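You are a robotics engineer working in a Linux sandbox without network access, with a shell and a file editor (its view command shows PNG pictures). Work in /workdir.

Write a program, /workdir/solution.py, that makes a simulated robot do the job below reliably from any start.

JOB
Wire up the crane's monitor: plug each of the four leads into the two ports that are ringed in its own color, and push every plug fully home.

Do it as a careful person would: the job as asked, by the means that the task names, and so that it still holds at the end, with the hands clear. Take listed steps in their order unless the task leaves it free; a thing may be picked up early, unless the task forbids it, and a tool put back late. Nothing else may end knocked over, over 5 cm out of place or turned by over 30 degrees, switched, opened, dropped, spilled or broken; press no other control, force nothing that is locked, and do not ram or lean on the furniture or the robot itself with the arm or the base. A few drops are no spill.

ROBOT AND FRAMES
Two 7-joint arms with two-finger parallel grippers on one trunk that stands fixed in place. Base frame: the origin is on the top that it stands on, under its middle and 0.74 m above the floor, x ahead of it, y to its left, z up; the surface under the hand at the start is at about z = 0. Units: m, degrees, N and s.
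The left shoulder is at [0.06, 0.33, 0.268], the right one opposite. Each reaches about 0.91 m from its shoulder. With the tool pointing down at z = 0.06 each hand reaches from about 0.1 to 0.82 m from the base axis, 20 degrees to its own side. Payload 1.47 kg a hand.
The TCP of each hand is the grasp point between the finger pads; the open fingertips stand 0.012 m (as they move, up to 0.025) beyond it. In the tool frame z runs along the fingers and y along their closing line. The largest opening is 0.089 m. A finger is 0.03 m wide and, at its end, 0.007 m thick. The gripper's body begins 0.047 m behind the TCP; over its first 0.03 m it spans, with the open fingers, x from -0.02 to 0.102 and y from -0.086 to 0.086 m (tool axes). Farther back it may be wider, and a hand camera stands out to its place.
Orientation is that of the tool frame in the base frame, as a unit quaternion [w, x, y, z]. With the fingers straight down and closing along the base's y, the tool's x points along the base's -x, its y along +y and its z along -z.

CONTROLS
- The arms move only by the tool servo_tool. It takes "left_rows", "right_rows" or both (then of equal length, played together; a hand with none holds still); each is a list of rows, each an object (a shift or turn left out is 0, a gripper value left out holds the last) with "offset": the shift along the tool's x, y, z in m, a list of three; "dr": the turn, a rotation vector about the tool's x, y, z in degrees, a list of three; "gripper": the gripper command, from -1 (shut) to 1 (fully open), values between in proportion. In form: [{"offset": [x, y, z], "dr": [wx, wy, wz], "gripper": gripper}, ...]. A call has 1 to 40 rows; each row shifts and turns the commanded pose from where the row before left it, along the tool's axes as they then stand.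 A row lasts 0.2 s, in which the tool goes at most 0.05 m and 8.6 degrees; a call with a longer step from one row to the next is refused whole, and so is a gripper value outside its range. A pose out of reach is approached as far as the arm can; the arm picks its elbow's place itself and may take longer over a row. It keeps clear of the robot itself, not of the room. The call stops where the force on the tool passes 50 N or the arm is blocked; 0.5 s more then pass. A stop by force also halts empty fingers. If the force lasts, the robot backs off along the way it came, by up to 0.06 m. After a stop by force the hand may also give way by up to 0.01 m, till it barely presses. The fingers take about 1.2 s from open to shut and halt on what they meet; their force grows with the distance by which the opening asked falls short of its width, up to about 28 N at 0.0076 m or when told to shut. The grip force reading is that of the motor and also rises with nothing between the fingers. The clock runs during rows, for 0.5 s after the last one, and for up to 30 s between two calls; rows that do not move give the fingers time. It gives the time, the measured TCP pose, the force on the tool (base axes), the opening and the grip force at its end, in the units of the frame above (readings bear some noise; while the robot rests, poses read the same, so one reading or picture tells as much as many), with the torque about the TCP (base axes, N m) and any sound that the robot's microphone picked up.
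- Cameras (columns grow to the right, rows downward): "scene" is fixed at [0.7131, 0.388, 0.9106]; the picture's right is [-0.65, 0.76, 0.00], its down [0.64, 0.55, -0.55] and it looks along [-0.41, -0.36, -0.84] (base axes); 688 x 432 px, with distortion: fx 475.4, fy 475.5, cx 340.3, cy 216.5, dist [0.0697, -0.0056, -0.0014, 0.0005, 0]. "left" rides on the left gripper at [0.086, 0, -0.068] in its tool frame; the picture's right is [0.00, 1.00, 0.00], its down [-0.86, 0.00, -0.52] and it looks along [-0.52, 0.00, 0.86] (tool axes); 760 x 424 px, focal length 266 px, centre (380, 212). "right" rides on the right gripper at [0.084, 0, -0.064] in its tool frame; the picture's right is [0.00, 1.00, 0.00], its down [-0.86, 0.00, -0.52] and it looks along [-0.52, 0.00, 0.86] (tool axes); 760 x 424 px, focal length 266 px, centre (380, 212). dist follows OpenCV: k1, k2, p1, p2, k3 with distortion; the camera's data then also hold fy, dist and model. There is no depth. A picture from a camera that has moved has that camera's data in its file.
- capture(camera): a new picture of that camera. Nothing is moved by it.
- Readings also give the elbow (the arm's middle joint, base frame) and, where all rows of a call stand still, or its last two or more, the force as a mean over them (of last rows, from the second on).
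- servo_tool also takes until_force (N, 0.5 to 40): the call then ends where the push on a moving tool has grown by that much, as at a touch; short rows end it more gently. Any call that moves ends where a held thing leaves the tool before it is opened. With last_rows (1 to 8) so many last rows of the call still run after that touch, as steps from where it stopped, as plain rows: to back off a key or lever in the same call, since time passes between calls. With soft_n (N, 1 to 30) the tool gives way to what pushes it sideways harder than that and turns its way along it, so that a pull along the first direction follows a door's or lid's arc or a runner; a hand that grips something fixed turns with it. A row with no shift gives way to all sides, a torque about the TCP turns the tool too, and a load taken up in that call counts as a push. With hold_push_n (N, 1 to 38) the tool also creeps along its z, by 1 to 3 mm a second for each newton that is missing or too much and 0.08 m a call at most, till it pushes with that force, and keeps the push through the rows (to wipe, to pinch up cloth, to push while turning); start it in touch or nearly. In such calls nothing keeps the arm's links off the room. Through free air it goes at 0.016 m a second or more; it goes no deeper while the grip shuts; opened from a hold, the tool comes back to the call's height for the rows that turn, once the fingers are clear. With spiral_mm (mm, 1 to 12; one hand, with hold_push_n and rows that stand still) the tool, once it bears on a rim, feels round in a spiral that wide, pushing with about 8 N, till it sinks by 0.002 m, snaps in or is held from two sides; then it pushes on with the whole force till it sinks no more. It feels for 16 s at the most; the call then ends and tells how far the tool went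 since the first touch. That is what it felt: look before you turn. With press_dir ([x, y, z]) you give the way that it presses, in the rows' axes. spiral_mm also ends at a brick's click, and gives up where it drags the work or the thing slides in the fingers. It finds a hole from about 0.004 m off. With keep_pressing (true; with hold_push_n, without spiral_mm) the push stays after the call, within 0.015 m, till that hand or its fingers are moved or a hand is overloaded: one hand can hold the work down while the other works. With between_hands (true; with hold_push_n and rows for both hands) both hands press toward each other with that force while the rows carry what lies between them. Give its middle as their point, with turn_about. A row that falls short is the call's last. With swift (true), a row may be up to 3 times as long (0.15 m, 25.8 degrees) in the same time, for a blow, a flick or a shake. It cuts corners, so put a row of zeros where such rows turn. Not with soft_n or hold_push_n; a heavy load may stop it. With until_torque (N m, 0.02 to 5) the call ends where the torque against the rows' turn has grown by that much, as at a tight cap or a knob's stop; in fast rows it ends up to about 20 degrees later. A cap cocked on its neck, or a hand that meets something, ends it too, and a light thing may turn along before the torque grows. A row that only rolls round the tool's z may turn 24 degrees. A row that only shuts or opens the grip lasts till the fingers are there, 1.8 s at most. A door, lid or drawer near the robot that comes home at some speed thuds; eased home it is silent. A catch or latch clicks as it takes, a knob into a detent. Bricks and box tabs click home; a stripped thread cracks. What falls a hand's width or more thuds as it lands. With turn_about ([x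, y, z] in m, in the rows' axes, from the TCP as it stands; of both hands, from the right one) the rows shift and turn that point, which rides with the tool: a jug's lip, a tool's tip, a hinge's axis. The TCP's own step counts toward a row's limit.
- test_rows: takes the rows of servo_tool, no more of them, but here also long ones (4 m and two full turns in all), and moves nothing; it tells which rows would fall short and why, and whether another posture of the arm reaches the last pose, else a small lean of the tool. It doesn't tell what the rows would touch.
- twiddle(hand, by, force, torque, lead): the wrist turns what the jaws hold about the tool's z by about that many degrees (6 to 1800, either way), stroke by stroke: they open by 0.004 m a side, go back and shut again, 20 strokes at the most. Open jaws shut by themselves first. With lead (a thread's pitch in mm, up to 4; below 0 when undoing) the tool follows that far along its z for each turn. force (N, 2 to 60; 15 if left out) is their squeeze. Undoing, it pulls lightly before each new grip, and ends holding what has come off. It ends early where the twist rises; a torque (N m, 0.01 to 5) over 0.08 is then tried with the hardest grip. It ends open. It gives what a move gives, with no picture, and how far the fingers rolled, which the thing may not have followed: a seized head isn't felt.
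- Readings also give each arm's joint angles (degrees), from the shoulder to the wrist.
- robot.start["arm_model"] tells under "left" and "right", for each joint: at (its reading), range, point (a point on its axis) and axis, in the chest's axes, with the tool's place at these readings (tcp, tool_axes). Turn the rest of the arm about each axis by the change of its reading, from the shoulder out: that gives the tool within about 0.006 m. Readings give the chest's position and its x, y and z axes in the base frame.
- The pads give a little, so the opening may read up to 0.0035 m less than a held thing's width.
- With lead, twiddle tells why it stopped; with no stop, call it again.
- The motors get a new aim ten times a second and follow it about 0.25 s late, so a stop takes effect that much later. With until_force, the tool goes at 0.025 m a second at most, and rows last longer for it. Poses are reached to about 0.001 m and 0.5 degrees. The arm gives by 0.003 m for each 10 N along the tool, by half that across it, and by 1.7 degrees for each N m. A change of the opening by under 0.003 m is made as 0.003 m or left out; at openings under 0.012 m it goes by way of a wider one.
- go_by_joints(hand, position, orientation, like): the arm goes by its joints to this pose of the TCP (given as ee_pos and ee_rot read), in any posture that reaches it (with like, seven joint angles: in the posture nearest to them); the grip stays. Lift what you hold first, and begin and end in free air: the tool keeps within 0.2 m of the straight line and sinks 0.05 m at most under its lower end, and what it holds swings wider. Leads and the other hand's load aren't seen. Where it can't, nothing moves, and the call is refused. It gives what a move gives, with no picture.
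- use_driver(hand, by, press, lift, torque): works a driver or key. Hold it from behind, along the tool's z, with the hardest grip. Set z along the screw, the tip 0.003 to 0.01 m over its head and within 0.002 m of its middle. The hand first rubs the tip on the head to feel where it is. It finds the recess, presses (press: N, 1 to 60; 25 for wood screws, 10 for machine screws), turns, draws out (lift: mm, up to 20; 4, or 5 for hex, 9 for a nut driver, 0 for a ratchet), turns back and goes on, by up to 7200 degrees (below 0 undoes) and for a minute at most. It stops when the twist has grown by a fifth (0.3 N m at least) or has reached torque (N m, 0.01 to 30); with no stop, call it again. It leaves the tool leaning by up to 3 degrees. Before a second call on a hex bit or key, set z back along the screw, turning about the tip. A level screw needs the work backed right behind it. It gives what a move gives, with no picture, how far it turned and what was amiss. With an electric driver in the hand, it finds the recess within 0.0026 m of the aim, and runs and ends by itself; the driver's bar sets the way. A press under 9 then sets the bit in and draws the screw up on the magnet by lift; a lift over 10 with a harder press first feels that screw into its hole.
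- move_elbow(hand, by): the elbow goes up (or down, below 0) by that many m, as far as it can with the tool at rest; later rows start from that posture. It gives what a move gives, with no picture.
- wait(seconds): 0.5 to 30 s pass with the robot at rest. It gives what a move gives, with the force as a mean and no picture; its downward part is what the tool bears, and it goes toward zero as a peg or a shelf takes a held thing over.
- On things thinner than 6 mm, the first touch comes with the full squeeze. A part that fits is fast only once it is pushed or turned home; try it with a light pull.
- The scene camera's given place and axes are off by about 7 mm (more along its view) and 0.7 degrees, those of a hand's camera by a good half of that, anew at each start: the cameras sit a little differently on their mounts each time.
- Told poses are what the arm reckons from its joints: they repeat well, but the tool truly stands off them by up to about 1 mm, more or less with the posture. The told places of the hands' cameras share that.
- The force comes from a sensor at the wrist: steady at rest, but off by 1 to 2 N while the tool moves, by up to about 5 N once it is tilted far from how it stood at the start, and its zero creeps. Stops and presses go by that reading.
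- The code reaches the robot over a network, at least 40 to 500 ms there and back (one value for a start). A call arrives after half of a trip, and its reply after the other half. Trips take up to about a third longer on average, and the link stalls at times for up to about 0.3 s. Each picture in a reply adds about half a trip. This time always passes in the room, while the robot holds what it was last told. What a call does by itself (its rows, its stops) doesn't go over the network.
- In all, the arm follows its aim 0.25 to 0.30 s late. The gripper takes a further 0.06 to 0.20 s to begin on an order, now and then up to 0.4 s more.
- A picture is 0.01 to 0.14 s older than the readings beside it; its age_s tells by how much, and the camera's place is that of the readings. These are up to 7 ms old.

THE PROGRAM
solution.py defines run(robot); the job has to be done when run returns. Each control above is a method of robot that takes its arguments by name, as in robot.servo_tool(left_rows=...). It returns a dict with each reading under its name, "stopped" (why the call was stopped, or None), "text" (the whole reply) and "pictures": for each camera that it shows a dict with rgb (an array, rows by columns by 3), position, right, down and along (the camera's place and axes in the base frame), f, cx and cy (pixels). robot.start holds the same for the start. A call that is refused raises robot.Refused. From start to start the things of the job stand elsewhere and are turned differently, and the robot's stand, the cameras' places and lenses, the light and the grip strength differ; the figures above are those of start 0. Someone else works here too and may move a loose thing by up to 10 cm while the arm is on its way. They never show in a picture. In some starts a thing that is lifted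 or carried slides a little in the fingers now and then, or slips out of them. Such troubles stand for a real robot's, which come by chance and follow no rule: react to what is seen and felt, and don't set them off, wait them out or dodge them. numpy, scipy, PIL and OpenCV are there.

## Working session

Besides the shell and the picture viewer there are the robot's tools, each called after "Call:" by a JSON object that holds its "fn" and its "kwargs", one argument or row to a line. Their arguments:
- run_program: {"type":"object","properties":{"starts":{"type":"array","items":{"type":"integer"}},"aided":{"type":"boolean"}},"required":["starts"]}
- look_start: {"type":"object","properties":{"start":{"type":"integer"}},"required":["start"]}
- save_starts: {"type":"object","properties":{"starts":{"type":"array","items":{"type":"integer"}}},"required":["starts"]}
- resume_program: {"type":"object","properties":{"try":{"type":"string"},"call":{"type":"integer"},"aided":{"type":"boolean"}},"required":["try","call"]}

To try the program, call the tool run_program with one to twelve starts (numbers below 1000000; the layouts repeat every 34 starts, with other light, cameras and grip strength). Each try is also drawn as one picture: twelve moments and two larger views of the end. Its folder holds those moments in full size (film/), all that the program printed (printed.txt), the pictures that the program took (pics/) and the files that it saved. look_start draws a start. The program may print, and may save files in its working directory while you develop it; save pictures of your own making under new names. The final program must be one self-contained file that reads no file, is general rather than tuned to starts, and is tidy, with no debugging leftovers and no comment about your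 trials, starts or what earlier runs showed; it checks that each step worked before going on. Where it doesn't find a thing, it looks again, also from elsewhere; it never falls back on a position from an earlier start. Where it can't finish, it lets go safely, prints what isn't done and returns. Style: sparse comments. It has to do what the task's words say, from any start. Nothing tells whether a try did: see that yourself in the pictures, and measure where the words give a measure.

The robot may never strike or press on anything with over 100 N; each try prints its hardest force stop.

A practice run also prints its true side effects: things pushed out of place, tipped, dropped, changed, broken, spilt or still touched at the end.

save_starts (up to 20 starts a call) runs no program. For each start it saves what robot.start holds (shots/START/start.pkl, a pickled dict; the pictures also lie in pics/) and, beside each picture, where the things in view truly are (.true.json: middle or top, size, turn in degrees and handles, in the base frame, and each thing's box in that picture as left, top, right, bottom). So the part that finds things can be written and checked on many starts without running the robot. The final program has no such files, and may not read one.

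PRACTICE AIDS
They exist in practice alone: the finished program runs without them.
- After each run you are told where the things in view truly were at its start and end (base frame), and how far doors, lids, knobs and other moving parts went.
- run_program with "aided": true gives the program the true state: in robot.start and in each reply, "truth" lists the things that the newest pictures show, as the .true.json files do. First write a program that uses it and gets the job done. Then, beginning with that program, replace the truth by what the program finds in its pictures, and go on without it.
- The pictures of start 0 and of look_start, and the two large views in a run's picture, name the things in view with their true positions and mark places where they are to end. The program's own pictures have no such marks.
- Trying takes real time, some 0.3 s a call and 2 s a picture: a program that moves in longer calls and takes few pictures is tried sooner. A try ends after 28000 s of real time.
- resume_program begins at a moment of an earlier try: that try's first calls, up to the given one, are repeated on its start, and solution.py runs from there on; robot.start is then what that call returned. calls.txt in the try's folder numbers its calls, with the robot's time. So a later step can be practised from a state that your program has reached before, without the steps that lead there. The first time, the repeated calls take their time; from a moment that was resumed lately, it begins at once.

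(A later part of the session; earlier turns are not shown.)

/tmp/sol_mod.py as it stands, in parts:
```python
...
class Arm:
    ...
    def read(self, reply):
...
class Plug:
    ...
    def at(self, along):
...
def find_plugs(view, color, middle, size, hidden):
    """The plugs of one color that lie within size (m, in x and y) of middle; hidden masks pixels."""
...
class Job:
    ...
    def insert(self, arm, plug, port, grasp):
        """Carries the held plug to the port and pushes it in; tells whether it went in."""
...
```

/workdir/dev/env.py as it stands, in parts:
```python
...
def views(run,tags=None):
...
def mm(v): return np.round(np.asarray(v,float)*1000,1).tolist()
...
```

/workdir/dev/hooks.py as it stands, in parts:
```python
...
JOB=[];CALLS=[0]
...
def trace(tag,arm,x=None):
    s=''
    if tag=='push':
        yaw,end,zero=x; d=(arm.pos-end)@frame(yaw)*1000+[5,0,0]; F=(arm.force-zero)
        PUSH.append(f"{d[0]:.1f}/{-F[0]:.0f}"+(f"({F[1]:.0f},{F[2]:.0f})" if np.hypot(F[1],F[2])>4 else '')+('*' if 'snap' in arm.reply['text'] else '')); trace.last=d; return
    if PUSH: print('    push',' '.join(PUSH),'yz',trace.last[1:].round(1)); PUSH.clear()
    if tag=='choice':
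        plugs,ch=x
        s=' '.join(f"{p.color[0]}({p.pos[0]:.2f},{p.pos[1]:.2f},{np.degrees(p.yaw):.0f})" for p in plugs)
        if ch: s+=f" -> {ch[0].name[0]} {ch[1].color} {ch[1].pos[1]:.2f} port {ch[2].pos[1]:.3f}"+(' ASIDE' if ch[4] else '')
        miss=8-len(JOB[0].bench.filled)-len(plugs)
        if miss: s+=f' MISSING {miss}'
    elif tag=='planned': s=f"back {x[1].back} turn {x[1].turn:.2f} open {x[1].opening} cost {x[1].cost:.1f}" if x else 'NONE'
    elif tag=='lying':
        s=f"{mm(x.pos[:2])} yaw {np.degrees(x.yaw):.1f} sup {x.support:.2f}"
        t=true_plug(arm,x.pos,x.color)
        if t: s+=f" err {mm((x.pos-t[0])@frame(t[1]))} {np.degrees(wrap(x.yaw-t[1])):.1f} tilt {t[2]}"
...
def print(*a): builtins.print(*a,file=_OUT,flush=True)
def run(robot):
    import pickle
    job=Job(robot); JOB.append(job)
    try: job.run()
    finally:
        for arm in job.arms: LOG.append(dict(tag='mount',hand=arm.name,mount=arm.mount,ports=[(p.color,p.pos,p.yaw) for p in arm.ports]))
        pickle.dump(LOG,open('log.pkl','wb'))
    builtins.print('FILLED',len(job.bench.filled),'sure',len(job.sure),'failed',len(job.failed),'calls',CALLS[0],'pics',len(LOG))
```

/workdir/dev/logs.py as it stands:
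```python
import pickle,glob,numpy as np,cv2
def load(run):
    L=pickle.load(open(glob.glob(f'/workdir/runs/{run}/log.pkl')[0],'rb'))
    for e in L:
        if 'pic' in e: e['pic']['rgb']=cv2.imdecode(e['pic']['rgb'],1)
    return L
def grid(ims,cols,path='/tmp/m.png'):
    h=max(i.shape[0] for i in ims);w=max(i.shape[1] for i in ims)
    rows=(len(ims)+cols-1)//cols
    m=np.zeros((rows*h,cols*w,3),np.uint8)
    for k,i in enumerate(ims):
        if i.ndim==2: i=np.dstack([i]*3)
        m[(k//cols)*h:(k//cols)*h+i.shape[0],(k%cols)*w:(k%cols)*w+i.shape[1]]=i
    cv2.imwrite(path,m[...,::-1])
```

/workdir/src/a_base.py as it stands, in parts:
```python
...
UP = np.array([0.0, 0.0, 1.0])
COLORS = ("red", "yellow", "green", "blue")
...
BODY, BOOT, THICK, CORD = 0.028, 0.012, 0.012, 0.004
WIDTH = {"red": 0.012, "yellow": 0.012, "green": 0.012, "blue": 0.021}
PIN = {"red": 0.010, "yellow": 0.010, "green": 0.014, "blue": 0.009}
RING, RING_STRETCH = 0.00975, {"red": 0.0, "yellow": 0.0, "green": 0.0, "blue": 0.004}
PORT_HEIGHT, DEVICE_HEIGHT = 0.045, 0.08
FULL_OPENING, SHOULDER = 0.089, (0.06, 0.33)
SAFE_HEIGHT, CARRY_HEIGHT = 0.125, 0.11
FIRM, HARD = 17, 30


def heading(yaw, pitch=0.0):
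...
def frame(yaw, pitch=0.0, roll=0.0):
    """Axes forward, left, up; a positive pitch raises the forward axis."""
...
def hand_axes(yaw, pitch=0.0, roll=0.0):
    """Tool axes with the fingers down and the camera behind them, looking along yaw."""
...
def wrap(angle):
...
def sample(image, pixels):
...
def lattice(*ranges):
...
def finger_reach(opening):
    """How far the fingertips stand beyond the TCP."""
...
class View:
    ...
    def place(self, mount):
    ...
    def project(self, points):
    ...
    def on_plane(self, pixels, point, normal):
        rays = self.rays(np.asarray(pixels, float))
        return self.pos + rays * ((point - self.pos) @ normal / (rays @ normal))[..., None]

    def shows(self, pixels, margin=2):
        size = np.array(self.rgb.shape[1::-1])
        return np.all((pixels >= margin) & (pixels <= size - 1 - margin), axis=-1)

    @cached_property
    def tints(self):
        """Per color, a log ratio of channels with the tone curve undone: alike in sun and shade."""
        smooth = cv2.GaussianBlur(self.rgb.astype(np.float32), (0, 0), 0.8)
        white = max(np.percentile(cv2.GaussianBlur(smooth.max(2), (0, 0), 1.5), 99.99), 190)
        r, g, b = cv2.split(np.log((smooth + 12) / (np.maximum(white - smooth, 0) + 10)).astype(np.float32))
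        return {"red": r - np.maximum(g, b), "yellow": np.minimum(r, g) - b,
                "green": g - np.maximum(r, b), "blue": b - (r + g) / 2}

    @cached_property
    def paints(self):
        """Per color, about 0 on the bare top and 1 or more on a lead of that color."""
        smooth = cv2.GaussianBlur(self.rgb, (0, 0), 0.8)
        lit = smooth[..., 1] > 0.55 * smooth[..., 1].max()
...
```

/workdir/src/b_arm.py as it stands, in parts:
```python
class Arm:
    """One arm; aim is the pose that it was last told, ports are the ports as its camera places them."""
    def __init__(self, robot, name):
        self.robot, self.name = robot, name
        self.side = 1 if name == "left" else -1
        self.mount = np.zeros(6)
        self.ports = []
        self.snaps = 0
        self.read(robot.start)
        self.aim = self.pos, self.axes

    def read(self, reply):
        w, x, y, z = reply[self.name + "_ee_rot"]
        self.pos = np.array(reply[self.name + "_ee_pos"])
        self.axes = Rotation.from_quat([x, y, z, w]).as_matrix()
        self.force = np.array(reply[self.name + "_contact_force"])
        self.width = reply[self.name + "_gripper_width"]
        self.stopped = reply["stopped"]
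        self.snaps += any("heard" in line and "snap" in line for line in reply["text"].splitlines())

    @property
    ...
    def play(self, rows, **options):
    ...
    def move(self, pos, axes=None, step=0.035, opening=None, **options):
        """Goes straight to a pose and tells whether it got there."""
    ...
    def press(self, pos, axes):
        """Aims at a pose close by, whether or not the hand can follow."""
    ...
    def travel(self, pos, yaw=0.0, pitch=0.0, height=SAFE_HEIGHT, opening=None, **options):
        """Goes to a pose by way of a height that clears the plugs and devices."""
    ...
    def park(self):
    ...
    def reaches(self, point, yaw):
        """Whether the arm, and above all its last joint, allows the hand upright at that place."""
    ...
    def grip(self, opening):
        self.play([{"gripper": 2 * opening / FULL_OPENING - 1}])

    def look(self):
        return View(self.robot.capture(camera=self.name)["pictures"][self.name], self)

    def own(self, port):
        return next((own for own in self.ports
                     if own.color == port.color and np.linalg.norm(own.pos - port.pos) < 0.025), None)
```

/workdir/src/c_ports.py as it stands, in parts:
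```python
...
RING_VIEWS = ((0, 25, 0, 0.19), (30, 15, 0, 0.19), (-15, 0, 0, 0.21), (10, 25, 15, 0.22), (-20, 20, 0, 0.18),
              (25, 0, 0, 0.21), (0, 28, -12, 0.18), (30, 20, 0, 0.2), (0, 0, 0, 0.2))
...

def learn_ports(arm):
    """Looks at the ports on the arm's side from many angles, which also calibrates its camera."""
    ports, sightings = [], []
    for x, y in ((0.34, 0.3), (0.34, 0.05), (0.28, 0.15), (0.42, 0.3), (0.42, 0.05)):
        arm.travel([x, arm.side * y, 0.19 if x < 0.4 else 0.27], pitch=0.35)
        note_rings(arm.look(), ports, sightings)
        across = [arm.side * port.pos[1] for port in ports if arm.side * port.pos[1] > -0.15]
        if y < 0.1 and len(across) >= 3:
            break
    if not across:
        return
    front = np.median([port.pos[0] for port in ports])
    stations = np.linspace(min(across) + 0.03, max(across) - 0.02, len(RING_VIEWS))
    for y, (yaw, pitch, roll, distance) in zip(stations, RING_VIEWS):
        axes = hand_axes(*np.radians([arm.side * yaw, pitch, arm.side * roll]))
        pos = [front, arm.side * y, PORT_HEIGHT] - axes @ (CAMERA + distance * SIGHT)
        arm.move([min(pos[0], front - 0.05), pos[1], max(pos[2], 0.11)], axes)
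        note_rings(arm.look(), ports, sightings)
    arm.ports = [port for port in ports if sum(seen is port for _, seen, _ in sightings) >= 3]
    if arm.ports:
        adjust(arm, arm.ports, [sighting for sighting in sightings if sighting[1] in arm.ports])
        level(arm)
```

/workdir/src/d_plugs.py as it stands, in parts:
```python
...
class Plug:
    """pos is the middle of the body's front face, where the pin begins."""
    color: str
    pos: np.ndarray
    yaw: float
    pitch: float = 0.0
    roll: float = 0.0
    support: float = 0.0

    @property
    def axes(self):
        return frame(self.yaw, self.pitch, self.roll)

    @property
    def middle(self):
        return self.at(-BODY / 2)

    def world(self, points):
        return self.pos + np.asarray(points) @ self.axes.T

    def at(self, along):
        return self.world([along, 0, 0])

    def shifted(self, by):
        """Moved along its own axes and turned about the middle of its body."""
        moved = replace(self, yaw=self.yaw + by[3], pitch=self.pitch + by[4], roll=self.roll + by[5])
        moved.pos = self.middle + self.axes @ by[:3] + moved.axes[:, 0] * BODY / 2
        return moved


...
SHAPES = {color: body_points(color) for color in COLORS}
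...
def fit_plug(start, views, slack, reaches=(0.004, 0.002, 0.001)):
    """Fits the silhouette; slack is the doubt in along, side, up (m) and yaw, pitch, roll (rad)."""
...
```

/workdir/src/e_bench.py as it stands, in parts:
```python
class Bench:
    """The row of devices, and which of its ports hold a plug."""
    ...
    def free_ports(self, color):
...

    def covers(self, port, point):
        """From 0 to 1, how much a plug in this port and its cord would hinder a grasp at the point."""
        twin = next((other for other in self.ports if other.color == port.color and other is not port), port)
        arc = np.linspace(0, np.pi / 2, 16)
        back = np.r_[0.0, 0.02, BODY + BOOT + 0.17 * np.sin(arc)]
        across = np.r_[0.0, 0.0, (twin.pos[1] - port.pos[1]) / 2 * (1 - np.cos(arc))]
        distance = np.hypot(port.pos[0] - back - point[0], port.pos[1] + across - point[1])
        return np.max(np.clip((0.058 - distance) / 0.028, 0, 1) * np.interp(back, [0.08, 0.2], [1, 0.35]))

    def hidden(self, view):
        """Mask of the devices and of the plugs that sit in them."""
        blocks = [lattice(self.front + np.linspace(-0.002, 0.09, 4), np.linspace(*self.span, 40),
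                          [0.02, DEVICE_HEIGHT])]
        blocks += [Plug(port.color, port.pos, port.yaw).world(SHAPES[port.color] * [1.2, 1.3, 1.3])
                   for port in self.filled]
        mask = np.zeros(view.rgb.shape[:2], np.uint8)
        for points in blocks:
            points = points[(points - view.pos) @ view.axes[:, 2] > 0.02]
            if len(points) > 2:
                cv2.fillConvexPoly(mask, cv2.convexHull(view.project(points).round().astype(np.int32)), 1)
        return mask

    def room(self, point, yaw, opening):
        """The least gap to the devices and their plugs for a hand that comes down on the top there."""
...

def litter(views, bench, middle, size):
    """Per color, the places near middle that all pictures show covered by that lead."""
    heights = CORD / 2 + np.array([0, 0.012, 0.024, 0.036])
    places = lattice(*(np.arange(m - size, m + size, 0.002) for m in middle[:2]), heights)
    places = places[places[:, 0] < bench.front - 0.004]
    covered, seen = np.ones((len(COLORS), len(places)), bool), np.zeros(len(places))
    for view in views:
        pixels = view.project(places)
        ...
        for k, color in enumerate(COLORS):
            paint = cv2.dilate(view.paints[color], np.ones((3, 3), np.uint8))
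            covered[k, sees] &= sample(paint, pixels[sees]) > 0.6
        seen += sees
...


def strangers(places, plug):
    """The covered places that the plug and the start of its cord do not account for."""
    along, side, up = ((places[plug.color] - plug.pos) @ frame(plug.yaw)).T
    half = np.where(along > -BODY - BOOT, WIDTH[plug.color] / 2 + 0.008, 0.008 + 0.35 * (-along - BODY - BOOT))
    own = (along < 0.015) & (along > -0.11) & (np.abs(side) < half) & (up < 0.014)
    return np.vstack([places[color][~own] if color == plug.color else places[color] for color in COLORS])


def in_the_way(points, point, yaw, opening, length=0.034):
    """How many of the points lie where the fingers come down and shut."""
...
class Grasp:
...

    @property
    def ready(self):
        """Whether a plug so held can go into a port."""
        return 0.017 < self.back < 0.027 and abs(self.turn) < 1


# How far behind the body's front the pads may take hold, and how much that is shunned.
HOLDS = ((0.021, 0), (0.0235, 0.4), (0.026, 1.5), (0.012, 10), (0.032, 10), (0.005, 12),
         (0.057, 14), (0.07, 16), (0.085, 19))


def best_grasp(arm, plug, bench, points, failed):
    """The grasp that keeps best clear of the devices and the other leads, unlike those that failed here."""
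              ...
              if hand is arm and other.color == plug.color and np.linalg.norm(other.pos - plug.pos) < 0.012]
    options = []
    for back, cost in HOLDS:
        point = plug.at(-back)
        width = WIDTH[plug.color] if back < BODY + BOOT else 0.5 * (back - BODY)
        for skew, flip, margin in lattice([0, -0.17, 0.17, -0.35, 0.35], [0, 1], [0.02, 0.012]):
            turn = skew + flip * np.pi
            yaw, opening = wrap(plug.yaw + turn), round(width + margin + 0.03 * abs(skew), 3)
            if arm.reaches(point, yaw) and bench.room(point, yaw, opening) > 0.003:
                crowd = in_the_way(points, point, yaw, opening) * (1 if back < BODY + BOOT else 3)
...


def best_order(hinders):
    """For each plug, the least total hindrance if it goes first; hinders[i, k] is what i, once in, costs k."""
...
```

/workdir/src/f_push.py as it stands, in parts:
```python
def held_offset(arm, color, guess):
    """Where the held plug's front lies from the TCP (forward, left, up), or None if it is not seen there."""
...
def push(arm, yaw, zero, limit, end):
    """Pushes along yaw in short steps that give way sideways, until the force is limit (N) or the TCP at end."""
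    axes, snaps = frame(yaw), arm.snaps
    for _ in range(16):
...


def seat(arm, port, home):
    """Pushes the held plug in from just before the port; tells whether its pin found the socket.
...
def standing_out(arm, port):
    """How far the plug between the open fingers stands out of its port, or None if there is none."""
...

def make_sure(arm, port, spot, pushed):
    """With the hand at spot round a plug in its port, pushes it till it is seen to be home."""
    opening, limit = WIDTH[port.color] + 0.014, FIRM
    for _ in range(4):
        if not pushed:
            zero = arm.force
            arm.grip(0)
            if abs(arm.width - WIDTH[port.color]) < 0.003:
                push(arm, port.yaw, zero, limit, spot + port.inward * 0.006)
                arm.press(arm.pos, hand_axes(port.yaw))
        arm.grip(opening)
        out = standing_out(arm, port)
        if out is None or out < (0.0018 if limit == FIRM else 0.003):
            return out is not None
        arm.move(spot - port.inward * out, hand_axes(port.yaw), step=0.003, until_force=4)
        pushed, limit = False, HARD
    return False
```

View /tmp/m.png

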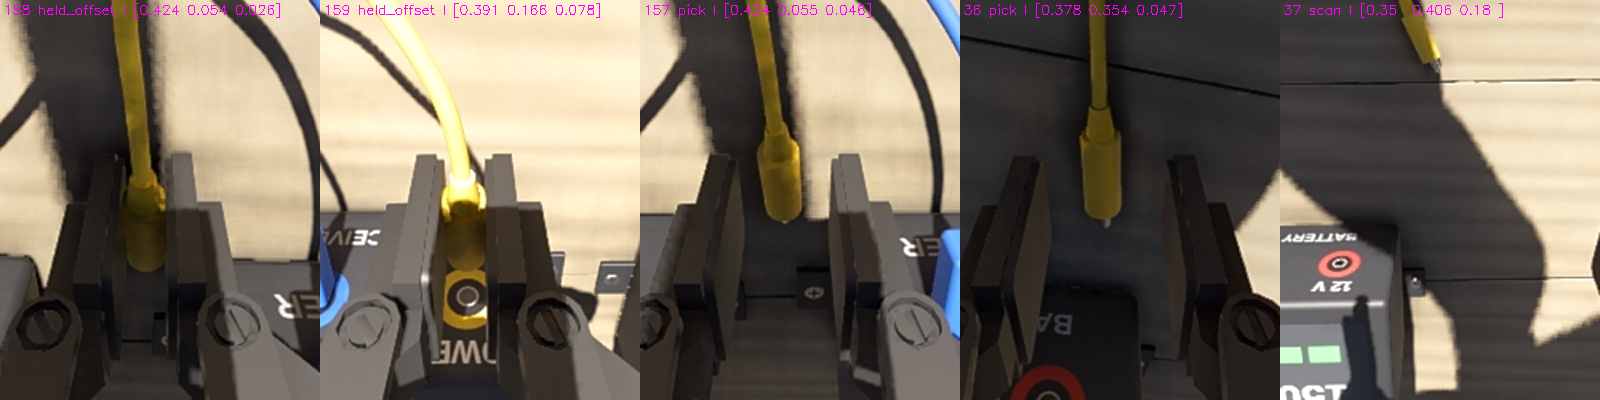

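```bash
cd /workdir; python3 - <<'E'
import re
p='src/e_bench.py'; s=open(p).read()
new='''def follow(views, bench, color, start, yaw, length):
    """Points STRIDE apart along the cord that leaves start toward yaw, as far as it can be made out."""
    paints = [np.where(bench.hidden(view) + view.fingers > 0, np.nan, np.minimum(view.fat_paints[color], 1))
              for view in views]
    turns, climbs = lattice(np.linspace(-0.45, 0.45, 7), [-0.003, 0, 0.003]).T
    paths = (start + lattice([0], [-0.003, 0, 0.003], np.arange(-0.01, 0.021, 0.005)) @ frame(yaw).T)[:, None]
    yaws, scores = np.full(len(paths), yaw), -40 * np.linalg.norm(paths[:, 0] - start, axis=1)
    best, top = paths[np.argmax(scores)], 0
    while paths.shape[1] * STRIDE < length and scores.max() > top - 2:
        yaws = (yaws[:, None] + turns).ravel()
        ends = np.repeat(paths[:, -1], len(turns), axis=0)
        ends += np.c_[STRIDE * np.cos(yaws), STRIDE * np.sin(yaws), np.tile(climbs, len(paths))]
        ends[:, 2] = np.clip(ends[:, 2], CORD / 2, 0.07)
        seen, weights = np.zeros(len(ends)), np.full(len(ends), 0.05)
        for view, paint in zip(views, paints):
            pixels = view.project(ends)
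            here = sample(paint, pixels)
            weight = view.shows(pixels) * ~np.isnan(here) * np.exp(-np.sum((ends - view.pos) ** 2, axis=1) / 0.08)
            seen += weight * (np.nan_to_num(here) - 0.5)
            weights += weight
        scores = (scores[:, None] - turns ** 2 - 20 * np.abs(climbs)).ravel() + (seen - 0.01) / weights - ends[:, 2]
        order = np.argsort(-scores)
        cells = np.round(np.c_[ends / 0.002, yaws / 0.3][order])
        keep = order[np.sort(np.unique(cells, axis=0, return_index=True)[1])[:120]]
        paths = np.concatenate([paths[keep // len(turns)], ends[keep, None]], axis=1)
        yaws, scores = yaws[keep], scores[keep]
        if scores[0] > top:
            best, top = paths[0], scores[0]
    return best


def litter('''
s=s.replace('def litter(',new,1)
s=s.replace('''            paint = cv2.dilate(view.paints[color], np.ones((3, 3), np.uint8))
            covered[k, sees] &= sample(paint, pixels[sees]) > 0.6''','''            covered[k, sees] &= sample(view.fat_paints[color], pixels[sees]) > 0.6''')
open(p,'w').write(s)
p='src/a_base.py'; s=open(p).read()
s=s.replace('''    @cached_property
    def fingers(self):''','''    @cached_property
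    def fat_paints(self):
        return {color: cv2.dilate(paint, np.ones((3, 3), np.uint8)) for color, paint in self.paints.items()}

    @cached_property
    def fingers(self):''')
s=s.replace("FIRM, HARD = 17, 30\n","FIRM, HARD = 17, 30\nSTRIDE = 0.007\n")
open(p,'w').write(s)
E
cat > dev/t_follow.py <<'E'
import sys,time; sys.path.insert(0,'/workdir/dev')
from env import *
def bench_of(V,v):
    arms={x.arm.name:x.arm for x in V}
    ports=list(arms['left'].ports)+[p for p in arms['right'].ports if not any(q.color==p.color and np.linalg.norm(q.pos-p.pos)<0.025 for q in arms['left'].ports)]
    b=Bench(ports); b.filled=[min(ports,key=lambda p:np.linalg.norm(p.pos-f[1])) for f in v.e['filled']]
    return b
if __name__=='__main__':
  ims=[]
  for a in sys.argv[1:]:
    run,i=a.split(':'); i=int(i)
    V=views(run); S=[v for v in V if i<=v.e['i']<i+4]; assert all(v.e['tag']=='scan' for v in S),[v.e['tag'] for v in S]
    b=bench_of(V,S[0]); paths=[]; t=time.time()
    for p in b.filled: paths.append(follow(S,b,p.color,p.pos-p.inward*(BODY+BOOT),p.yaw+np.pi,0.7))
    seen=[]
    for v in S:
        for c in COLORS:
            if not any(p.color==c for p in b.filled):
                for p in find_plugs(v,c,[b.front-.16,v.pos[1]],[.17,.22],b.hidden(v)):
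                    if not any(q.color==c for q in seen): seen.append(p); paths.append(follow(S,b,c,p.at(-BODY-BOOT),p.yaw+np.pi,0.7))
    print(a,round(time.time()-t,1),[(round(len(p)*STRIDE,2),mm(p[-1])) for p in paths])
    for v in S[1:3]:
        im=v.rgb.copy()
        for p in paths:
            for q,z in zip(v.project(p),p[:,2]): cv2.circle(im,tuple(q.round().astype(int)),1,(255,0,255) if z>0.012 else (0,0,0),-1)
        ims.append(im[40:380])
  grid(ims,2)
E
python3 dev/t_follow.py 011_start3:79 011_start3:196 011_start3:22 011_start7:125
```

```text
011_start3:79 1.5 [(0.47, [409.3, 352.8, 44.8]), (0.48, [421.6, -23.5, 42.6]), (0.4, [349.4, -39.6, 5.3]), (0.39, [340.0, 413.7, 5.0]), (0.41, [363.3, -107.9, 3.2])]
011_start3:196 1.9 [(0.47, [412.8, 351.7, 41.8]), (0.5, [440.6, -22.3, 30.6]), (0.34, [411.6, -129.0, 53.3]), (0.4, [429.0, -189.4, 16.2]), (0.38, [430.0, -316.1, 2.4]), (0.35, [414.7, 274.6, 42.3]), (0.35, [415.1, 167.4, 39.4])]
011_start3:22 2.5 [(0.4, [359.3, -266.8, 2.0]), (0.41, [322.2, -64.0, 5.0]), (0.53, [442.6, 148.2, 2.0]), (0.4, [422.2, 282.2, 2.0])]
011_start7:125 1.9 [(0.37, [433.5, 163.7, 38.8]), (0.36, [410.1, -76.5, 42.0]), (0.48, [412.1, 351.2, 41.8]), (0.37, [416.8, 104.7, 36.0]), (0.35, [413.1, -279.2, 39.2]), (0.35, [414.2, -136.1, 39.5]), (0.48, [413.0, -20.1, 41.8])]
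```

View /tmp/m.png

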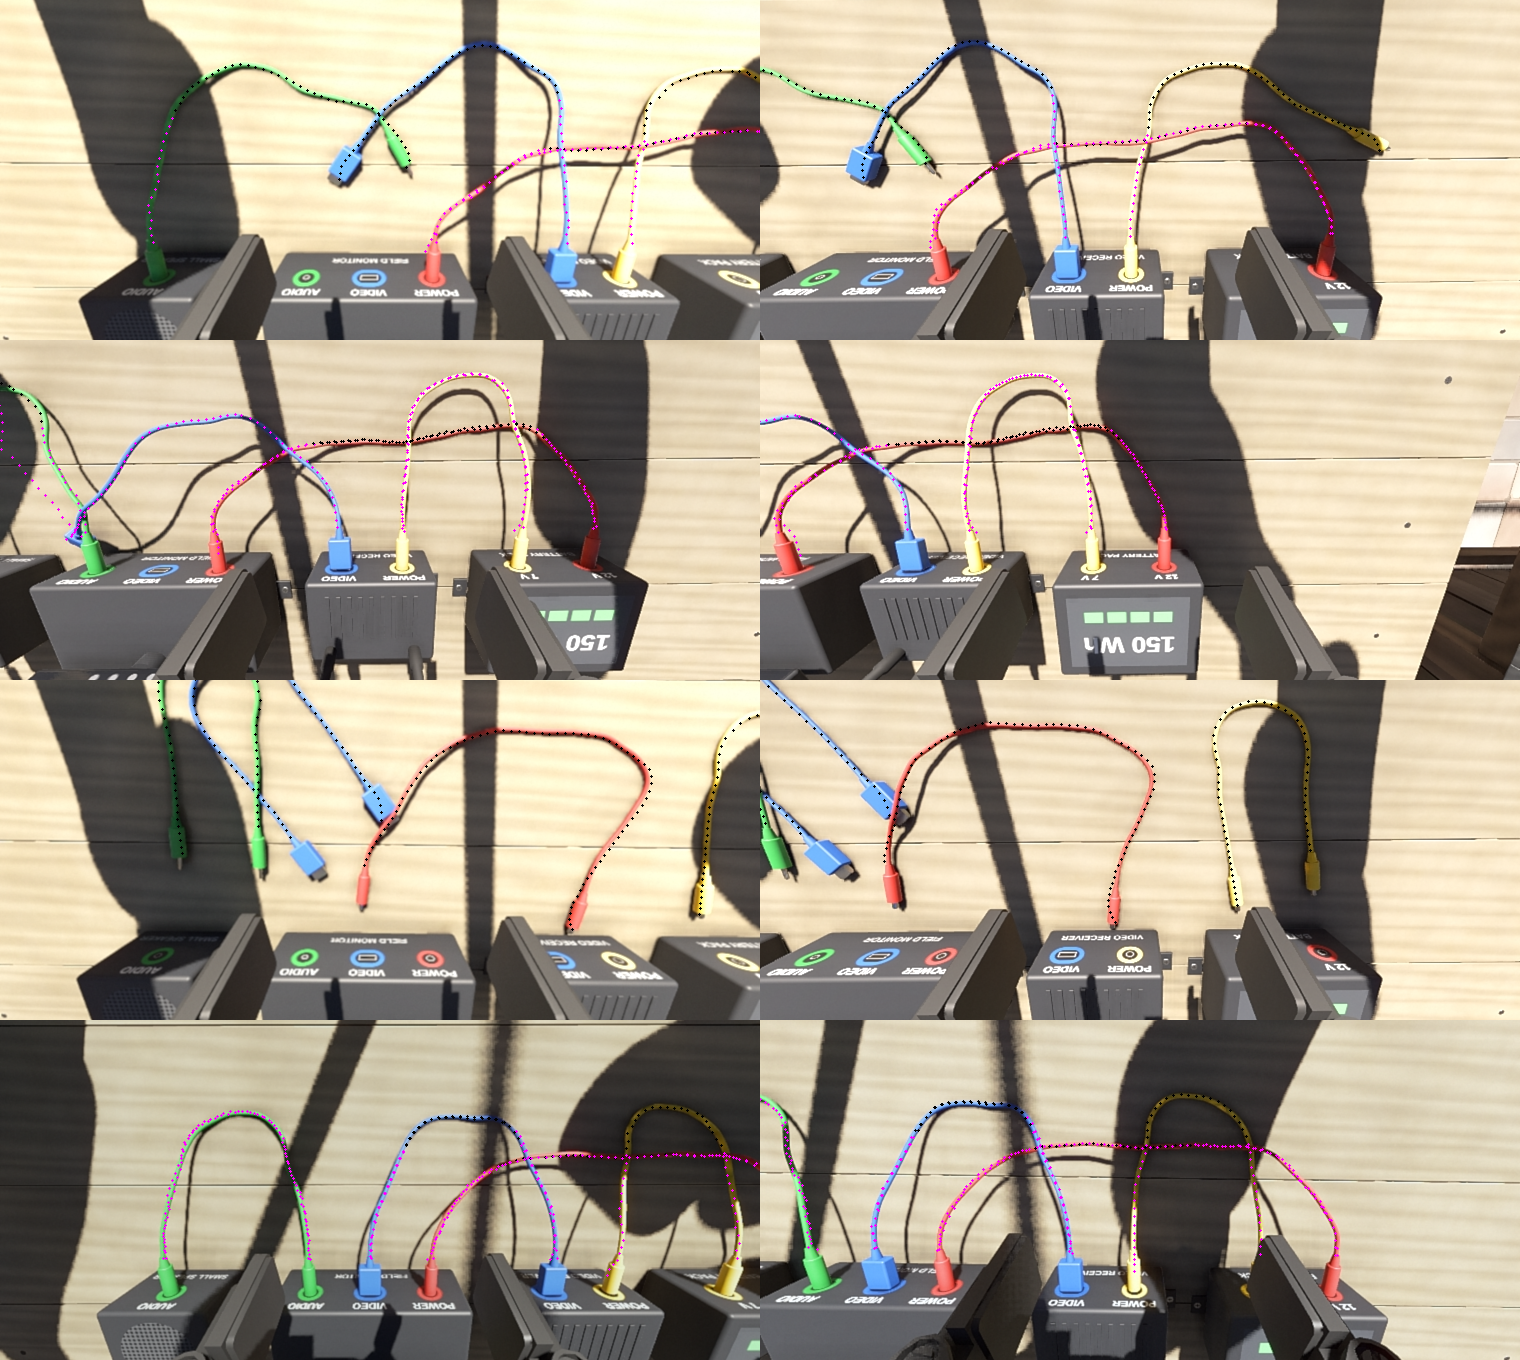

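```bash
cd /workdir; python3 - <<'E'
def sub(p,pairs):
    s=open(p).read()
    for a,b in pairs:
        assert s.count(a)==1,(p,a,s.count(a))
        s=s.replace(a,b)
    open(p,'w').write(s)
sub('src/a_base.py',[
('''RING, RING_STRETCH''','''CORD_LENGTH = {"red": 0.48, "yellow": 0.36, "green": 0.36, "blue": 0.36}
RING, RING_STRETCH'''),
])
sub('src/b_arm.py',[
('self.snaps = 0','self.heard = {"snap": 0, "pop": 0}'),
('''        self.snaps += any("heard" in line and "snap" in line for line in reply["text"].splitlines())
''','''        for sound in self.heard:
            self.heard[sound] += any("heard" in line and sound in line for line in reply["text"].splitlines())
'''),
('''        self.play([{"gripper": 2 * opening / FULL_OPENING - 1}])''','''        self.play([{"gripper": min(2 * opening / FULL_OPENING - 1, 1)}])'''),
])
sub('src/c_ports.py',[
('''def learn_ports(arm):
    """Looks at the ports on the arm's side from many angles, which also calibrates its camera."""
    ports, sightings = [], []
    for x, y in ((0.34, 0.3), (0.34, 0.05), (0.28, 0.15), (0.42, 0.3), (0.42, 0.05)):
        arm.travel([x, arm.side * y, 0.19 if x < 0.4 else 0.27], pitch=0.35)
''','''def learn_ports(arm, ports, sightings, shift):
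    """Looks at the ports on the arm's side from many angles, which also calibrates its camera."""
    for x, y in ((0.34, 0.3), (0.34, 0.05), (0.28, 0.15), (0.42, 0.3), (0.42, 0.05)):
        arm.travel([x, arm.side * (y + shift), 0.19 if x < 0.4 else 0.27], pitch=0.35)
'''),
('''    stations = np.linspace(min(across) + 0.03, max(across) - 0.02, len(RING_VIEWS))
''','''    stations = np.linspace(min(across) + 0.03, max(across) - 0.02, len(RING_VIEWS)) + shift
'''),
('''    arm.ports = [port for port in ports if sum(seen is port for _, seen, _ in sightings) >= 3]
''','''    arm.ports = [port for port in ports
                 if sum(seen is port for _, seen, _ in sightings) >= 3 and abs(port.pos[0] - front) < 0.06]
'''),
])
sub('src/d_plugs.py',[
('''    """pos is the middle of the body's front face, where the pin begins."""''','''    """pos is the middle of the body's front face; support is 0 for a plug known only by its cord."""'''),
('''    support: float = 0.0
''','''    support: float = 0.0
    cord: np.ndarray = None
'''),
('''    def shifted(self, by):''','''    def place(self, back):
        """Point and yaw of the plug, or of its cord, so far behind the body's front."""
        if back < BODY + BOOT:
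            return self.at(-back), self.yaw
        k = round((back - BODY - BOOT) / STRIDE)
        x, y, _ = self.cord[k - 2] - self.cord[k + 2]
        return self.cord[k], np.arctan2(y, x)

    def shifted(self, by):'''),
])
sub('src/e_bench.py',[
('''    def covers(self''','''    def seated(self):
        return [Plug(port.color, port.pos, port.yaw) for port in self.filled]

    def covers(self'''),
('''        blocks += [Plug(port.color, port.pos, port.yaw).world(SHAPES[port.color] * [1.2, 1.3, 1.3])
                   for port in self.filled]
''','''        blocks += [plug.world(SHAPES[plug.color] * [1.2, 1.3, 1.3]) for plug in self.seated()]
'''),
('''def follow(views, bench, color, start, yaw, length):
    """Points STRIDE apart along the cord that leaves start toward yaw, as far as it can be made out."""
    paints = [np.where(bench.hidden(view) + view.fingers > 0, np.nan, np.minimum(view.fat_paints[color], 1))
              for view in views]
''','''def follow(views, bench, plug):
    """Points STRIDE apart along the plug's cord, as far as it can be made out (a beam search)."""
    paints = [np.where(bench.hidden(view) + view.fingers > 0, np.nan, np.minimum(view.fat_paints[plug.color], 1))
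              for view in views]
    start, yaw, length = plug.at(-BODY - BOOT), plug.yaw + np.pi, CORD_LENGTH[plug.color] + BODY + BOOT + 0.01
'''),
('''def litter(''','''def far_end(views, bench, plug):
    """The lead's other plug as its cord suggests it, or None."""
    cord = follow(views, bench, plug)[::-1][round((BODY + BOOT) / STRIDE):]
    if len(cord) * STRIDE < 0.12:
        return None
    x, y, _ = cord[0] - cord[2]
    yaw = np.arctan2(y, x)
    return Plug(plug.color, cord[0] + heading(yaw) * (BODY + BOOT), yaw, cord=cord)


def litter('''),
('''    along, side, up = ((places[plug.color] - plug.pos) @ frame(plug.yaw)).T
    half = np.where(along > -BODY - BOOT, WIDTH[plug.color] / 2 + 0.008, 0.008 + 0.35 * (-along - BODY - BOOT))
    own = (along < 0.015) & (along > -0.11) & (np.abs(side) < half) & (up < 0.014)
''','''    along, side, up = ((places[plug.color] - plug.pos) @ frame(plug.yaw)).T
    own = (along < 0.015) & (along > -BODY - BOOT) & (np.abs(side) < WIDTH[plug.color] / 2 + 0.008) & (up < 0.014)
    off = np.linalg.norm(places[plug.color][:, None, :2] - plug.cord[:26, :2], axis=-1)
    own |= np.any(off < 0.011, axis=1)
'''),
('''    @property
    def ready(self):''','''    @property
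    def on_body(self):
        return self.back < BODY + BOOT

    @property
    def ready(self):'''),
('''        return 0.017 < self.back < 0.027 and abs(self.turn) < 1
''','''        return 0.017 < self.back < 0.027 and abs(self.turn) < 1

    def pose(self, plug):
        point, yaw = plug.place(self.back)
        return point, wrap(yaw + self.turn)
'''),
('''HOLDS = ((0.021, 0), (0.0235, 0.4), (0.026, 1.5), (0.012, 10), (0.032, 10), (0.005, 12),
         (0.057, 14), (0.07, 16), (0.085, 19))
''','''BODY_HOLDS = [(0.021, 0), (0.0235, 0.4), (0.026, 1.5), (0.012, 10), (0.032, 10), (0.005, 12)]
CORD_HOLDS = [(0.061 + 0.014 * k, 14 + 1.8 * k) for k in range(10)]
'''),
('''    options = []
    for back, cost in HOLDS:
        point = plug.at(-back)
        width = WIDTH[plug.color] if back < BODY + BOOT else 0.5 * (back - BODY)
        for skew, flip, margin in lattice([0, -0.17, 0.17, -0.35, 0.35], [0, 1], [0.02, 0.012]):
            turn = skew + flip * np.pi
            yaw, opening = wrap(plug.yaw + turn), round(width + margin + 0.03 * abs(skew), 3)
''','''    holds = [hold for hold in CORD_HOLDS if hold[0] < BODY + BOOT + (len(plug.cord) - 4) * STRIDE]
    options = []
    for back, cost in holds + (BODY_HOLDS if plug.support else []):
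        point, along = plug.place(back)
        width = WIDTH[plug.color] if back < BODY + BOOT else 0.012
        for skew, flip, margin in lattice([0, -0.17, 0.17, -0.35, 0.35], [0, 1], [0.02, 0.012]):
            turn = skew + flip * np.pi
            yaw, opening = wrap(along + turn), round(width + margin + 0.03 * abs(skew), 3)
'''),
])
s=open('src/f_push.py').read()
s=s.replace('arm.snaps','arm.heard["snap"]')
i=s.index('def make_sure')
s=s[:i]+'''def make_sure(arm, port, spot, pushed):
    """With the hand at spot round a plug in its port, pushes it home; gives "home", "empty" or "doubtful"."""
    opening, limit = WIDTH[port.color] + 0.014, FIRM
    for _ in range(4):
        if not pushed:
            zero = arm.force
            arm.grip(0)
            if arm.width < WIDTH[port.color] / 2:
                arm.grip(opening)
                return "empty"
            pushed = abs(arm.width - WIDTH[port.color]) < 0.003
            if pushed:
                push(arm, port.yaw, zero, limit, spot + port.inward * 0.006)
                arm.press(arm.pos, hand_axes(port.yaw))
        arm.grip(opening)
        out = standing_out(arm, port)
        if pushed and limit == HARD and (out is None or out < 0.003) or out is not None and out < 0.0018:
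            return "home"
        arm.move(spot - port.inward * (out or 0), hand_axes(port.yaw), step=0.003, until_force=4)
        pushed, limit = False, HARD
    return "doubtful"
'''
open('src/f_push.py','w').write(s)
E
cat > src/g_job.py <<'E'


class Job:
    def __init__(self, robot):
        self.arms = [Arm(robot, "left"), Arm(robot, "right")]
        self.bench = None
        self.views = []
        self.failed = []
        self.cleared = []
        self.snags = []
        self.seats = {}
        self.sure = []

    def use(self, arm):
        for other in self.arms:
            if other is not arm:
                other.park()

    def find_ports(self):
        left, right = self.arms
        notes = {arm: ([], []) for arm in self.arms}
        for shift in (0, 0.05, -0.05):
            for arm in self.arms:
                self.use(arm)
                learn_ports(arm, *notes[arm], shift)
            ports = left.ports + [port for port in right.ports if not left.own(port)]
            if len(ports) >= 2 * len(COLORS) and all(any(arm.serves(port) for arm in self.arms) for port in ports):
                break
        if ports:
            self.bench = Bench(ports)

    def scan(self, back, stations, height):
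        """Takes pictures along the row of devices; gives the plugs that they show, with a rank."""
        bench, found = self.bench, []
        for y in stations[::-1] if self.arms[0].pos[2] < self.arms[1].pos[2] else stations:
            arm = self.arms[int(y < 0.03)]
            self.use(arm)
            arm.travel([bench.front - back, y, height], pitch=-0.26, opening=FULL_OPENING)
            view = arm.look()
            self.views.append(view)
            middle = [bench.front - back - 0.06, view.pos[1]]
            for color in COLORS:
                if bench.free_ports(color):
                    found += [(plug.support - abs(plug.pos[1] - middle[1]), plug)
                              for plug in find_plugs(view, color, middle, [0.17, 0.22], bench.hidden(view))]
        return found

    def survey(self):
        """The loose plugs; where some are missing it looks again from other places, then goes by their cords."""
        bench, found, self.views = self.bench, [], []
        low, high = bench.span
        for back, stations, height in ((0.1, np.linspace(low + 0.03, high, 4), 0.18),
                                       (0.06, np.linspace(low - 0.08, high + 0.1, 6), 0.2),
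                                       (0.17, np.linspace(low - 0.03, high + 0.06, 5), 0.16)):
            found += self.scan(back, stations, height)
            plugs = []
            for _, plug in sorted(found, key=lambda pair: -pair[0]):
                same = [other for other in plugs if other.color == plug.color]
                if (len(same) < len(bench.free_ports(plug.color))
                        and all(np.linalg.norm(plug.middle - other.middle) > 0.011 for other in same)):
                    plugs.append(plug)
            if len(plugs) + len(bench.filled) == len(bench.ports):
                break
        plugs = [replace(plug, cord=follow(self.views, bench, plug)) for plug in plugs]
        plugs = [plug for plug in plugs if any(best_grasp(arm, plug, bench) for arm in self.arms)]
        for color in COLORS:
            known = [plug for plug in plugs + bench.seated() if plug.color == color]
            if len(known) == 1 and bench.free_ports(color) and (other := far_end(self.views, bench, known[0])):
                plugs.append(other)
        return plugs

    def port_for(self, plug, plugs):
        ports = self.bench.free_ports(plug.color)
        pair = sorted((other for other in plugs if other.color == plug.color), key=lambda other: other.pos[1])
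        if len(pair) == len(ports):
            return ports[pair.index(plug)]
        return min(ports, key=lambda port: abs(port.pos[1] - plug.pos[1]))

    def choose(self, plugs):
        """The arm, plug, port and grasp that come next, and whether the plug is only to be laid aside."""
        bench, options = self.bench, {}
        ports = [self.port_for(plug, plugs) for plug in plugs]
        hinders = np.array([[bench.covers(port, plug.at(-0.021)) for plug in plugs] for port in ports])
        for i, (plug, port, hindrance) in enumerate(zip(plugs, ports, best_order(hinders))):
            points = strangers(litter(self.views, bench, plug.middle, 0.2), plug)
            ways = [(grasp.cost + 10 * max(0.05 - arm.side * port.pos[1], 0) + 12 * (not arm.serves(port)), arm, grasp)
                    for arm in self.arms if (grasp := best_grasp(arm, plug, bench, points, self.failed))]
            if ways:
                _, arm, grasp = min(ways, key=lambda way: way[0])
                crosses = any(other.color == plug.color
                              and (other.pos[1] - plug.pos[1]) * (other.pos[1] - port.pos[1]) < 0 for other in plugs)
                cost = (grasp.cost - best_grasp(arm, plug, bench).cost + 12 * hindrance + 3 * crosses
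                        + 5 * abs(port.pos[1] - plug.pos[1]) + 10 * (bench.front - plug.pos[0])
                        + len(bench.free_ports(plug.color)) + 8 * (not plug.support))
                options[i] = cost, (arm, plug, port, grasp)
        if not options:
            return None
        first = min(options, key=lambda i: options[i][0])
        for i, (_, way) in options.items():
            if i != first and hinders[first, i] > 0.75 and way[3].cost < 13 and self.cleared.count(ports[i]) < 2:
                self.cleared.append(ports[i])
                return *way, True
        return *options[first][1], False

    def approach(self, arm, plug, grasp):
        """Hovers over a plug and plans the grasp anew from there; gives plug and grasp, or None if it is gone."""
        for _ in range(3):
            point, yaw = grasp.pose(plug)
            if not arm.travel([*point[:2], SAFE_HEIGHT], yaw, opening=grasp.opening):
                return None
            views = self.views + [arm.look()]
            near = find_plugs(views[-1], plug.color, plug.middle[:2], [0.025, 0.025], self.bench.hidden(views[-1]))
            if near and plug.support:
                plug = min(near, key=lambda other: np.linalg.norm(other.pos - plug.pos))
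            elif grasp.on_body:
                return None
            else:
                plug = replace(plug, support=0)
            plug.cord = follow(views, self.bench, plug)
            points = strangers(litter(views, self.bench, plug.middle, 0.2), plug)
            grasp = best_grasp(arm, plug, self.bench, points, self.failed)
            if not grasp:
                return None
            point, yaw = grasp.pose(plug)
            if abs(wrap(yaw - arm.yaw)) < 0.4 and np.linalg.norm((point - arm.pos)[:2]) < 0.03:
                return plug, grasp
        return None

    def pick(self, arm, plug, grasp):
        """Comes down on a plug or its cord and shuts; tells whether the hand holds what was meant."""
        def lower(height, **options):
            point, yaw = grasp.pose(plug)
            return arm.move([*point[:2], height], hand_axes(yaw), **options)

        level = finger_reach(grasp.opening) + max(grasp.pose(plug)[0][2] - 0.015, 0)
        if not lower(SAFE_HEIGHT - 0.01, opening=grasp.opening):
            return False
        if grasp.on_body:
            if not lower(0.048, until_force=7):
                return False
            seen = fit_plug(plug, [arm.look()], (0.003, 0.003, 0.0003, 0.1, 0.005, 0.005))
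            trace("lying", arm, seen)
            if seen.support > 0.55:
                plug = seen
            elif grasp.ready:
                return False
        if lower(level + 0.008, until_force=6):
            lower(level - 0.006, step=0.0012, until_force=3)
        trace("touch", arm, level)
        if arm.pos[2] - level > 0.007:
            return False
        arm.press(arm.pos + UP * 0.001, hand_axes(grasp.pose(plug)[1]))
        arm.grip(0)
        trace("width", arm, arm.width)
        width = THICK if abs(plug.roll) > 1 else WIDTH[plug.color]
        held = -0.003 < arm.width - width < 0.005 if grasp.on_body else 0.0015 < arm.width < THICK
        if not held:
            arm.grip(grasp.opening)
        return held

    def draw_out(self, arm, plug):
        """Lifts the hand a little, and draws the plug from under any that sits above it."""
        above = any(np.linalg.norm((plug.pos - port.pos)[:2] + [BODY, 0]) < 0.055 for port in self.bench.filled)
        arm.move(arm.aim[0] + [-0.03 * above, 0, 0.014], until_force=5)

    def lay_down(self, arm, plug, port, grasp):
        """Lays the held lead on a clear place near its port, with the plug facing the devices if the wrist allows."""
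        bench, start, turn = self.bench, arm.pos, np.pi * (abs(grasp.turn) > 1)
        points = strangers(litter(self.views, bench, [bench.front - 0.14, start[1]], 0.24), plug)[::3]
        anchors = [other.at(-BODY - BOOT - 0.02) for other in bench.seated() if other.color == plug.color]
        slack = CORD_LENGTH[plug.color] - grasp.back - 0.03
        options = []
        for x, shift in lattice(bench.front - np.array([0.11, 0.135, 0.16, 0.185]), np.arange(-0.16, 0.161, 0.02)):
            middle = np.array([x, start[1] + shift, 0])
            for left in (0, -0.4, 0.4, -0.8, 0.8, -1.3, 1.3):
                spot, yaw = middle - heading(left) * min(grasp.back - BODY / 2, 0.11), wrap(left + turn)
                if arm.reaches(spot, yaw) and bench.room(spot, yaw, 0.045) > 0.01:
                    cost = (in_the_way(points, middle, left, 0.055, 0.07) + 20 * abs(left) + 2 * abs(yaw - arm.yaw)
                            + 100 * np.linalg.norm((spot - start)[:2]) + 60 * abs(middle[1] - port.pos[1])
                            + 40 * sum(bench.covers(other, middle) for other in bench.ports if other is not port)
                            + 2000 * sum(max(np.linalg.norm(spot - anchor) - slack, 0) for anchor in anchors)
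                            + 15 * all(not (hand.serves(port) and hand.reaches(middle, left)) for hand in self.arms))
                    options.append((cost, spot, yaw))
        if options:
            _, spot, yaw = min(options, key=lambda option: option[0])
            trace("lay", arm, (mm(spot), yaw))
            arm.travel([*spot[:2], CARRY_HEIGHT], yaw, height=CARRY_HEIGHT, until_force=8)
        arm.let_go()

    def insert(self, arm, plug, port, grasp):
        """Carries the held plug to the port and pushes it in; tells whether it went in."""
        own, pin = arm.own(port), PIN[plug.color]
        offset = held_offset(arm, plug.color, [grasp.back, 0, THICK / 2 - arm.pos[2]])
        self.draw_out(arm, plug)
        if offset is None or offset[2] < -0.023 or abs(arm.width - WIDTH[plug.color]) > 0.002:
            return False
        home = own.pos - frame(own.yaw) @ offset
        if not arm.travel(home - own.inward * (pin + 0.028) + UP * 0.017, own.yaw, height=CARRY_HEIGHT,
                          until_force=14 if port in self.snags else 8):
            self.snags.append(port)
            trace("snag", arm)
            return False
        now = held_offset(arm, plug.color, offset) if arm.width > WIDTH[plug.color] - 0.002 else None
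        if now is None or abs(now[0] - offset[0]) > 0.0025 or now[0] < 0.015:
            trace("slipped", arm, arm.width)
            return False
        home = own.pos - frame(own.yaw) @ (offset + now) / 2
        if not arm.move(home - own.inward * (pin + 0.005), until_force=8):
            trace("blocked", arm)
            return False
        trace("standoff", arm, (own, home))
        if seat(arm, own, home):
            return True
        trace("missed", arm)
        arm.move(arm.pos - own.inward * 0.03, step=0.004)
        return False

    def handle(self, arm, plug, port, grasp, aside):
        """Picks up one plug and puts it into its port, or else where it can be taken better."""
        self.use(arm)
        planned = self.approach(arm, plug, grasp)
        plug, grasp = planned or (plug, grasp)
        trace("planned", arm, planned)
        self.sure = []
        if not (planned and self.pick(arm, plug, grasp)):
            self.failed.append((arm, plug, grasp))
            return
        if aside or not (grasp.ready and arm.serves(port) and abs(plug.roll) < 1):
            self.draw_out(arm, plug)
        elif self.insert(arm, plug, port, grasp):
            self.bench.filled.append(port)
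            self.seats[port] = arm, np.array([arm.own(port).pos[0] - 0.021, *arm.pos[1:]])
            self.check(port, pushed=True)
            return
        self.failed.append((arm, plug, grasp))
        if arm.width > 0.0015:
            self.lay_down(arm, plug, port, grasp)

    def check(self, port, pushed):
        arm, spot = self.seats[port]
        state = make_sure(arm, arm.own(port), spot, pushed)
        if state != "home":
            trace("state", arm, state)
        if state == "home":
            self.sure.append(port)
        elif state == "empty":
            self.bench.filled.remove(port)

    def go_over(self):
        """Pushes each plug once more, since a tug on a cord can draw one out."""
        for port in self.bench.ports:
            if port in self.bench.filled and port not in self.sure:
                arm, spot = self.seats[port]
                self.use(arm)
                if (arm.travel([*spot[:2], CARRY_HEIGHT], arm.own(port).yaw, height=CARRY_HEIGHT,
                               opening=WIDTH[port.color] + 0.014) and arm.move(spot, until_force=4)):
                    self.check(port, pushed=False)

    def wire_up(self):
        idle = 0
        for _ in range(45):
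            pops = [arm.heard["pop"] for arm in self.arms]
            plugs = self.survey() if len(self.bench.filled) < len(self.bench.ports) else []
            choice = self.choose(plugs)
            trace("choice", None, (plugs, choice))
            idle = 0 if choice else idle + 1
            if choice:
                self.handle(*choice)
            if not choice or pops != [arm.heard["pop"] for arm in self.arms]:
                self.go_over()
            if len(self.sure) == len(self.bench.ports) or idle == 3:
                break

    def finish(self):
        for arm in self.arms:
            if arm.holding:
                arm.let_go()
            arm.park()
        for color in COLORS:
            home = sum(port.color == color for port in self.sure)
            if home < 2:
                print(f"Not done: only {home} of the {color} lead's two plugs are known to be home.")


def run(robot):
    job = Job(robot)
    try:
        job.find_ports()
        if job.bench:
            job.wire_up()
    except robot.Refused as refusal:
        print("The robot refused a move:", refusal)
    job.finish()
E
python3 - <<'E'
def sub(p,pairs):
    s=open(p).read()
    for a,b in pairs:
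        assert s.count(a)==1,(p,a,s.count(a))
        s=s.replace(a,b)
    open(p,'w').write(s)
sub('/workdir/src/b_arm.py',[
('''        self.stopped = reply["stopped"]
''','''        self.holding = self.width > 0.0015 and reply[self.name + "_grasp_force"] > 10
        self.stopped = reply["stopped"]
'''),
('''    def look(self):''','''    def let_go(self):
        """Lowers what the hand holds onto whatever is below, and opens."""
        self.move([*self.pos[:2], 0.022], hand_axes(self.yaw), step=0.003, until_force=4)
        self.press(self.pos + UP * 0.001, self.aim[1])
        self.grip(self.width + 0.016)

    def look(self):'''),
('''and np.linalg.norm(own.pos - port.pos) < 0.025), None)
''','''and np.linalg.norm(own.pos - port.pos) < 0.025), None)

    def serves(self, port):
        return self.own(port) is not None and self.reaches(port.pos - port.inward * 0.04, port.yaw)
'''),
])
sub('/workdir/src/e_bench.py',[('def best_grasp(arm, plug, bench, points, failed):','def best_grasp(arm, plug, bench, points=np.zeros((0, 3)), failed=()):')])
sub('/workdir/dev/hooks.py',[
('''def run(robot):
    import pickle
    job=Job(robot); JOB.append(job)
    try: job.run()
    finally:
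''','''_run=run
_init=Job.__init__
def _ini(self,robot): _init(self,robot); JOB.append(self)
Job.__init__=_ini
def run(robot):
    import pickle
    try: _run(robot)
    finally:
        job=JOB[0]
'''),
('''{np.degrees(p.yaw):.0f})" for p in plugs)''','''{np.degrees(p.yaw):.0f}{'' if p.support else '?'}{'' if len(p.cord)>40 else ' L%d'%len(p.cord)})" for p in plugs)'''),
])
E
dev/build.sh dev/hooks.py; grep -n "grasp_force" -m3 runs/011_start3/calls.txt | head; head -c 600 runs/011_start3/calls.txt; grep -n "" runs/011_start3/calls.txt | sed -n '700,712p' | cut -c1-200; wc -l runs/011_start3/calls.txt
```

```text
built
1 2.8 s servo_tool
2 5.3 s servo_tool
3 5.4 s capture
4 8.2 s servo_tool
5 8.3 s capture
6 10.7 s servo_tool
7 10.8 s capture
8 13.0 s servo_tool
9 13.1 s capture
10 15.7 s servo_tool
11 15.8 s capture
12 18.2 s servo_tool
13 18.3 s capture
14 20.7 s servo_tool
15 20.8 s capture
16 23.3 s servo_tool
17 23.5 s capture
18 25.8 s servo_tool
19 25.9 s capture
20 28.3 s servo_tool
21 28.4 s capture
22 30.6 s servo_tool
23 30.7 s capture
24 34.3 s servo_tool
25 36.4 s servo_tool
26 36.5 s capture
27 39.2 s servo_tool
28 39.3 s capture
29 41.5 s servo_tool
30 41.6 s capture
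31 43.8 s servo_tool
32 43700:700 1184.6 s servo_tool
701:701 1186.6 s servo_tool
702:702 1186.8 s capture
703:703 1189.3 s servo_tool
704:704 1189.4 s capture
705:705 1192.1 s servo_tool
706:706 1195.4 s servo_tool
707:707 1196.7 s servo_tool
708:708 1196.8 s capture
709:709 1199.3 s servo_tool
710:710 1200.6 s servo_tool
711:711 1200.7 s capture
712:712 1202.9 s servo_tool
863 runs/011_start3/calls.txt
```

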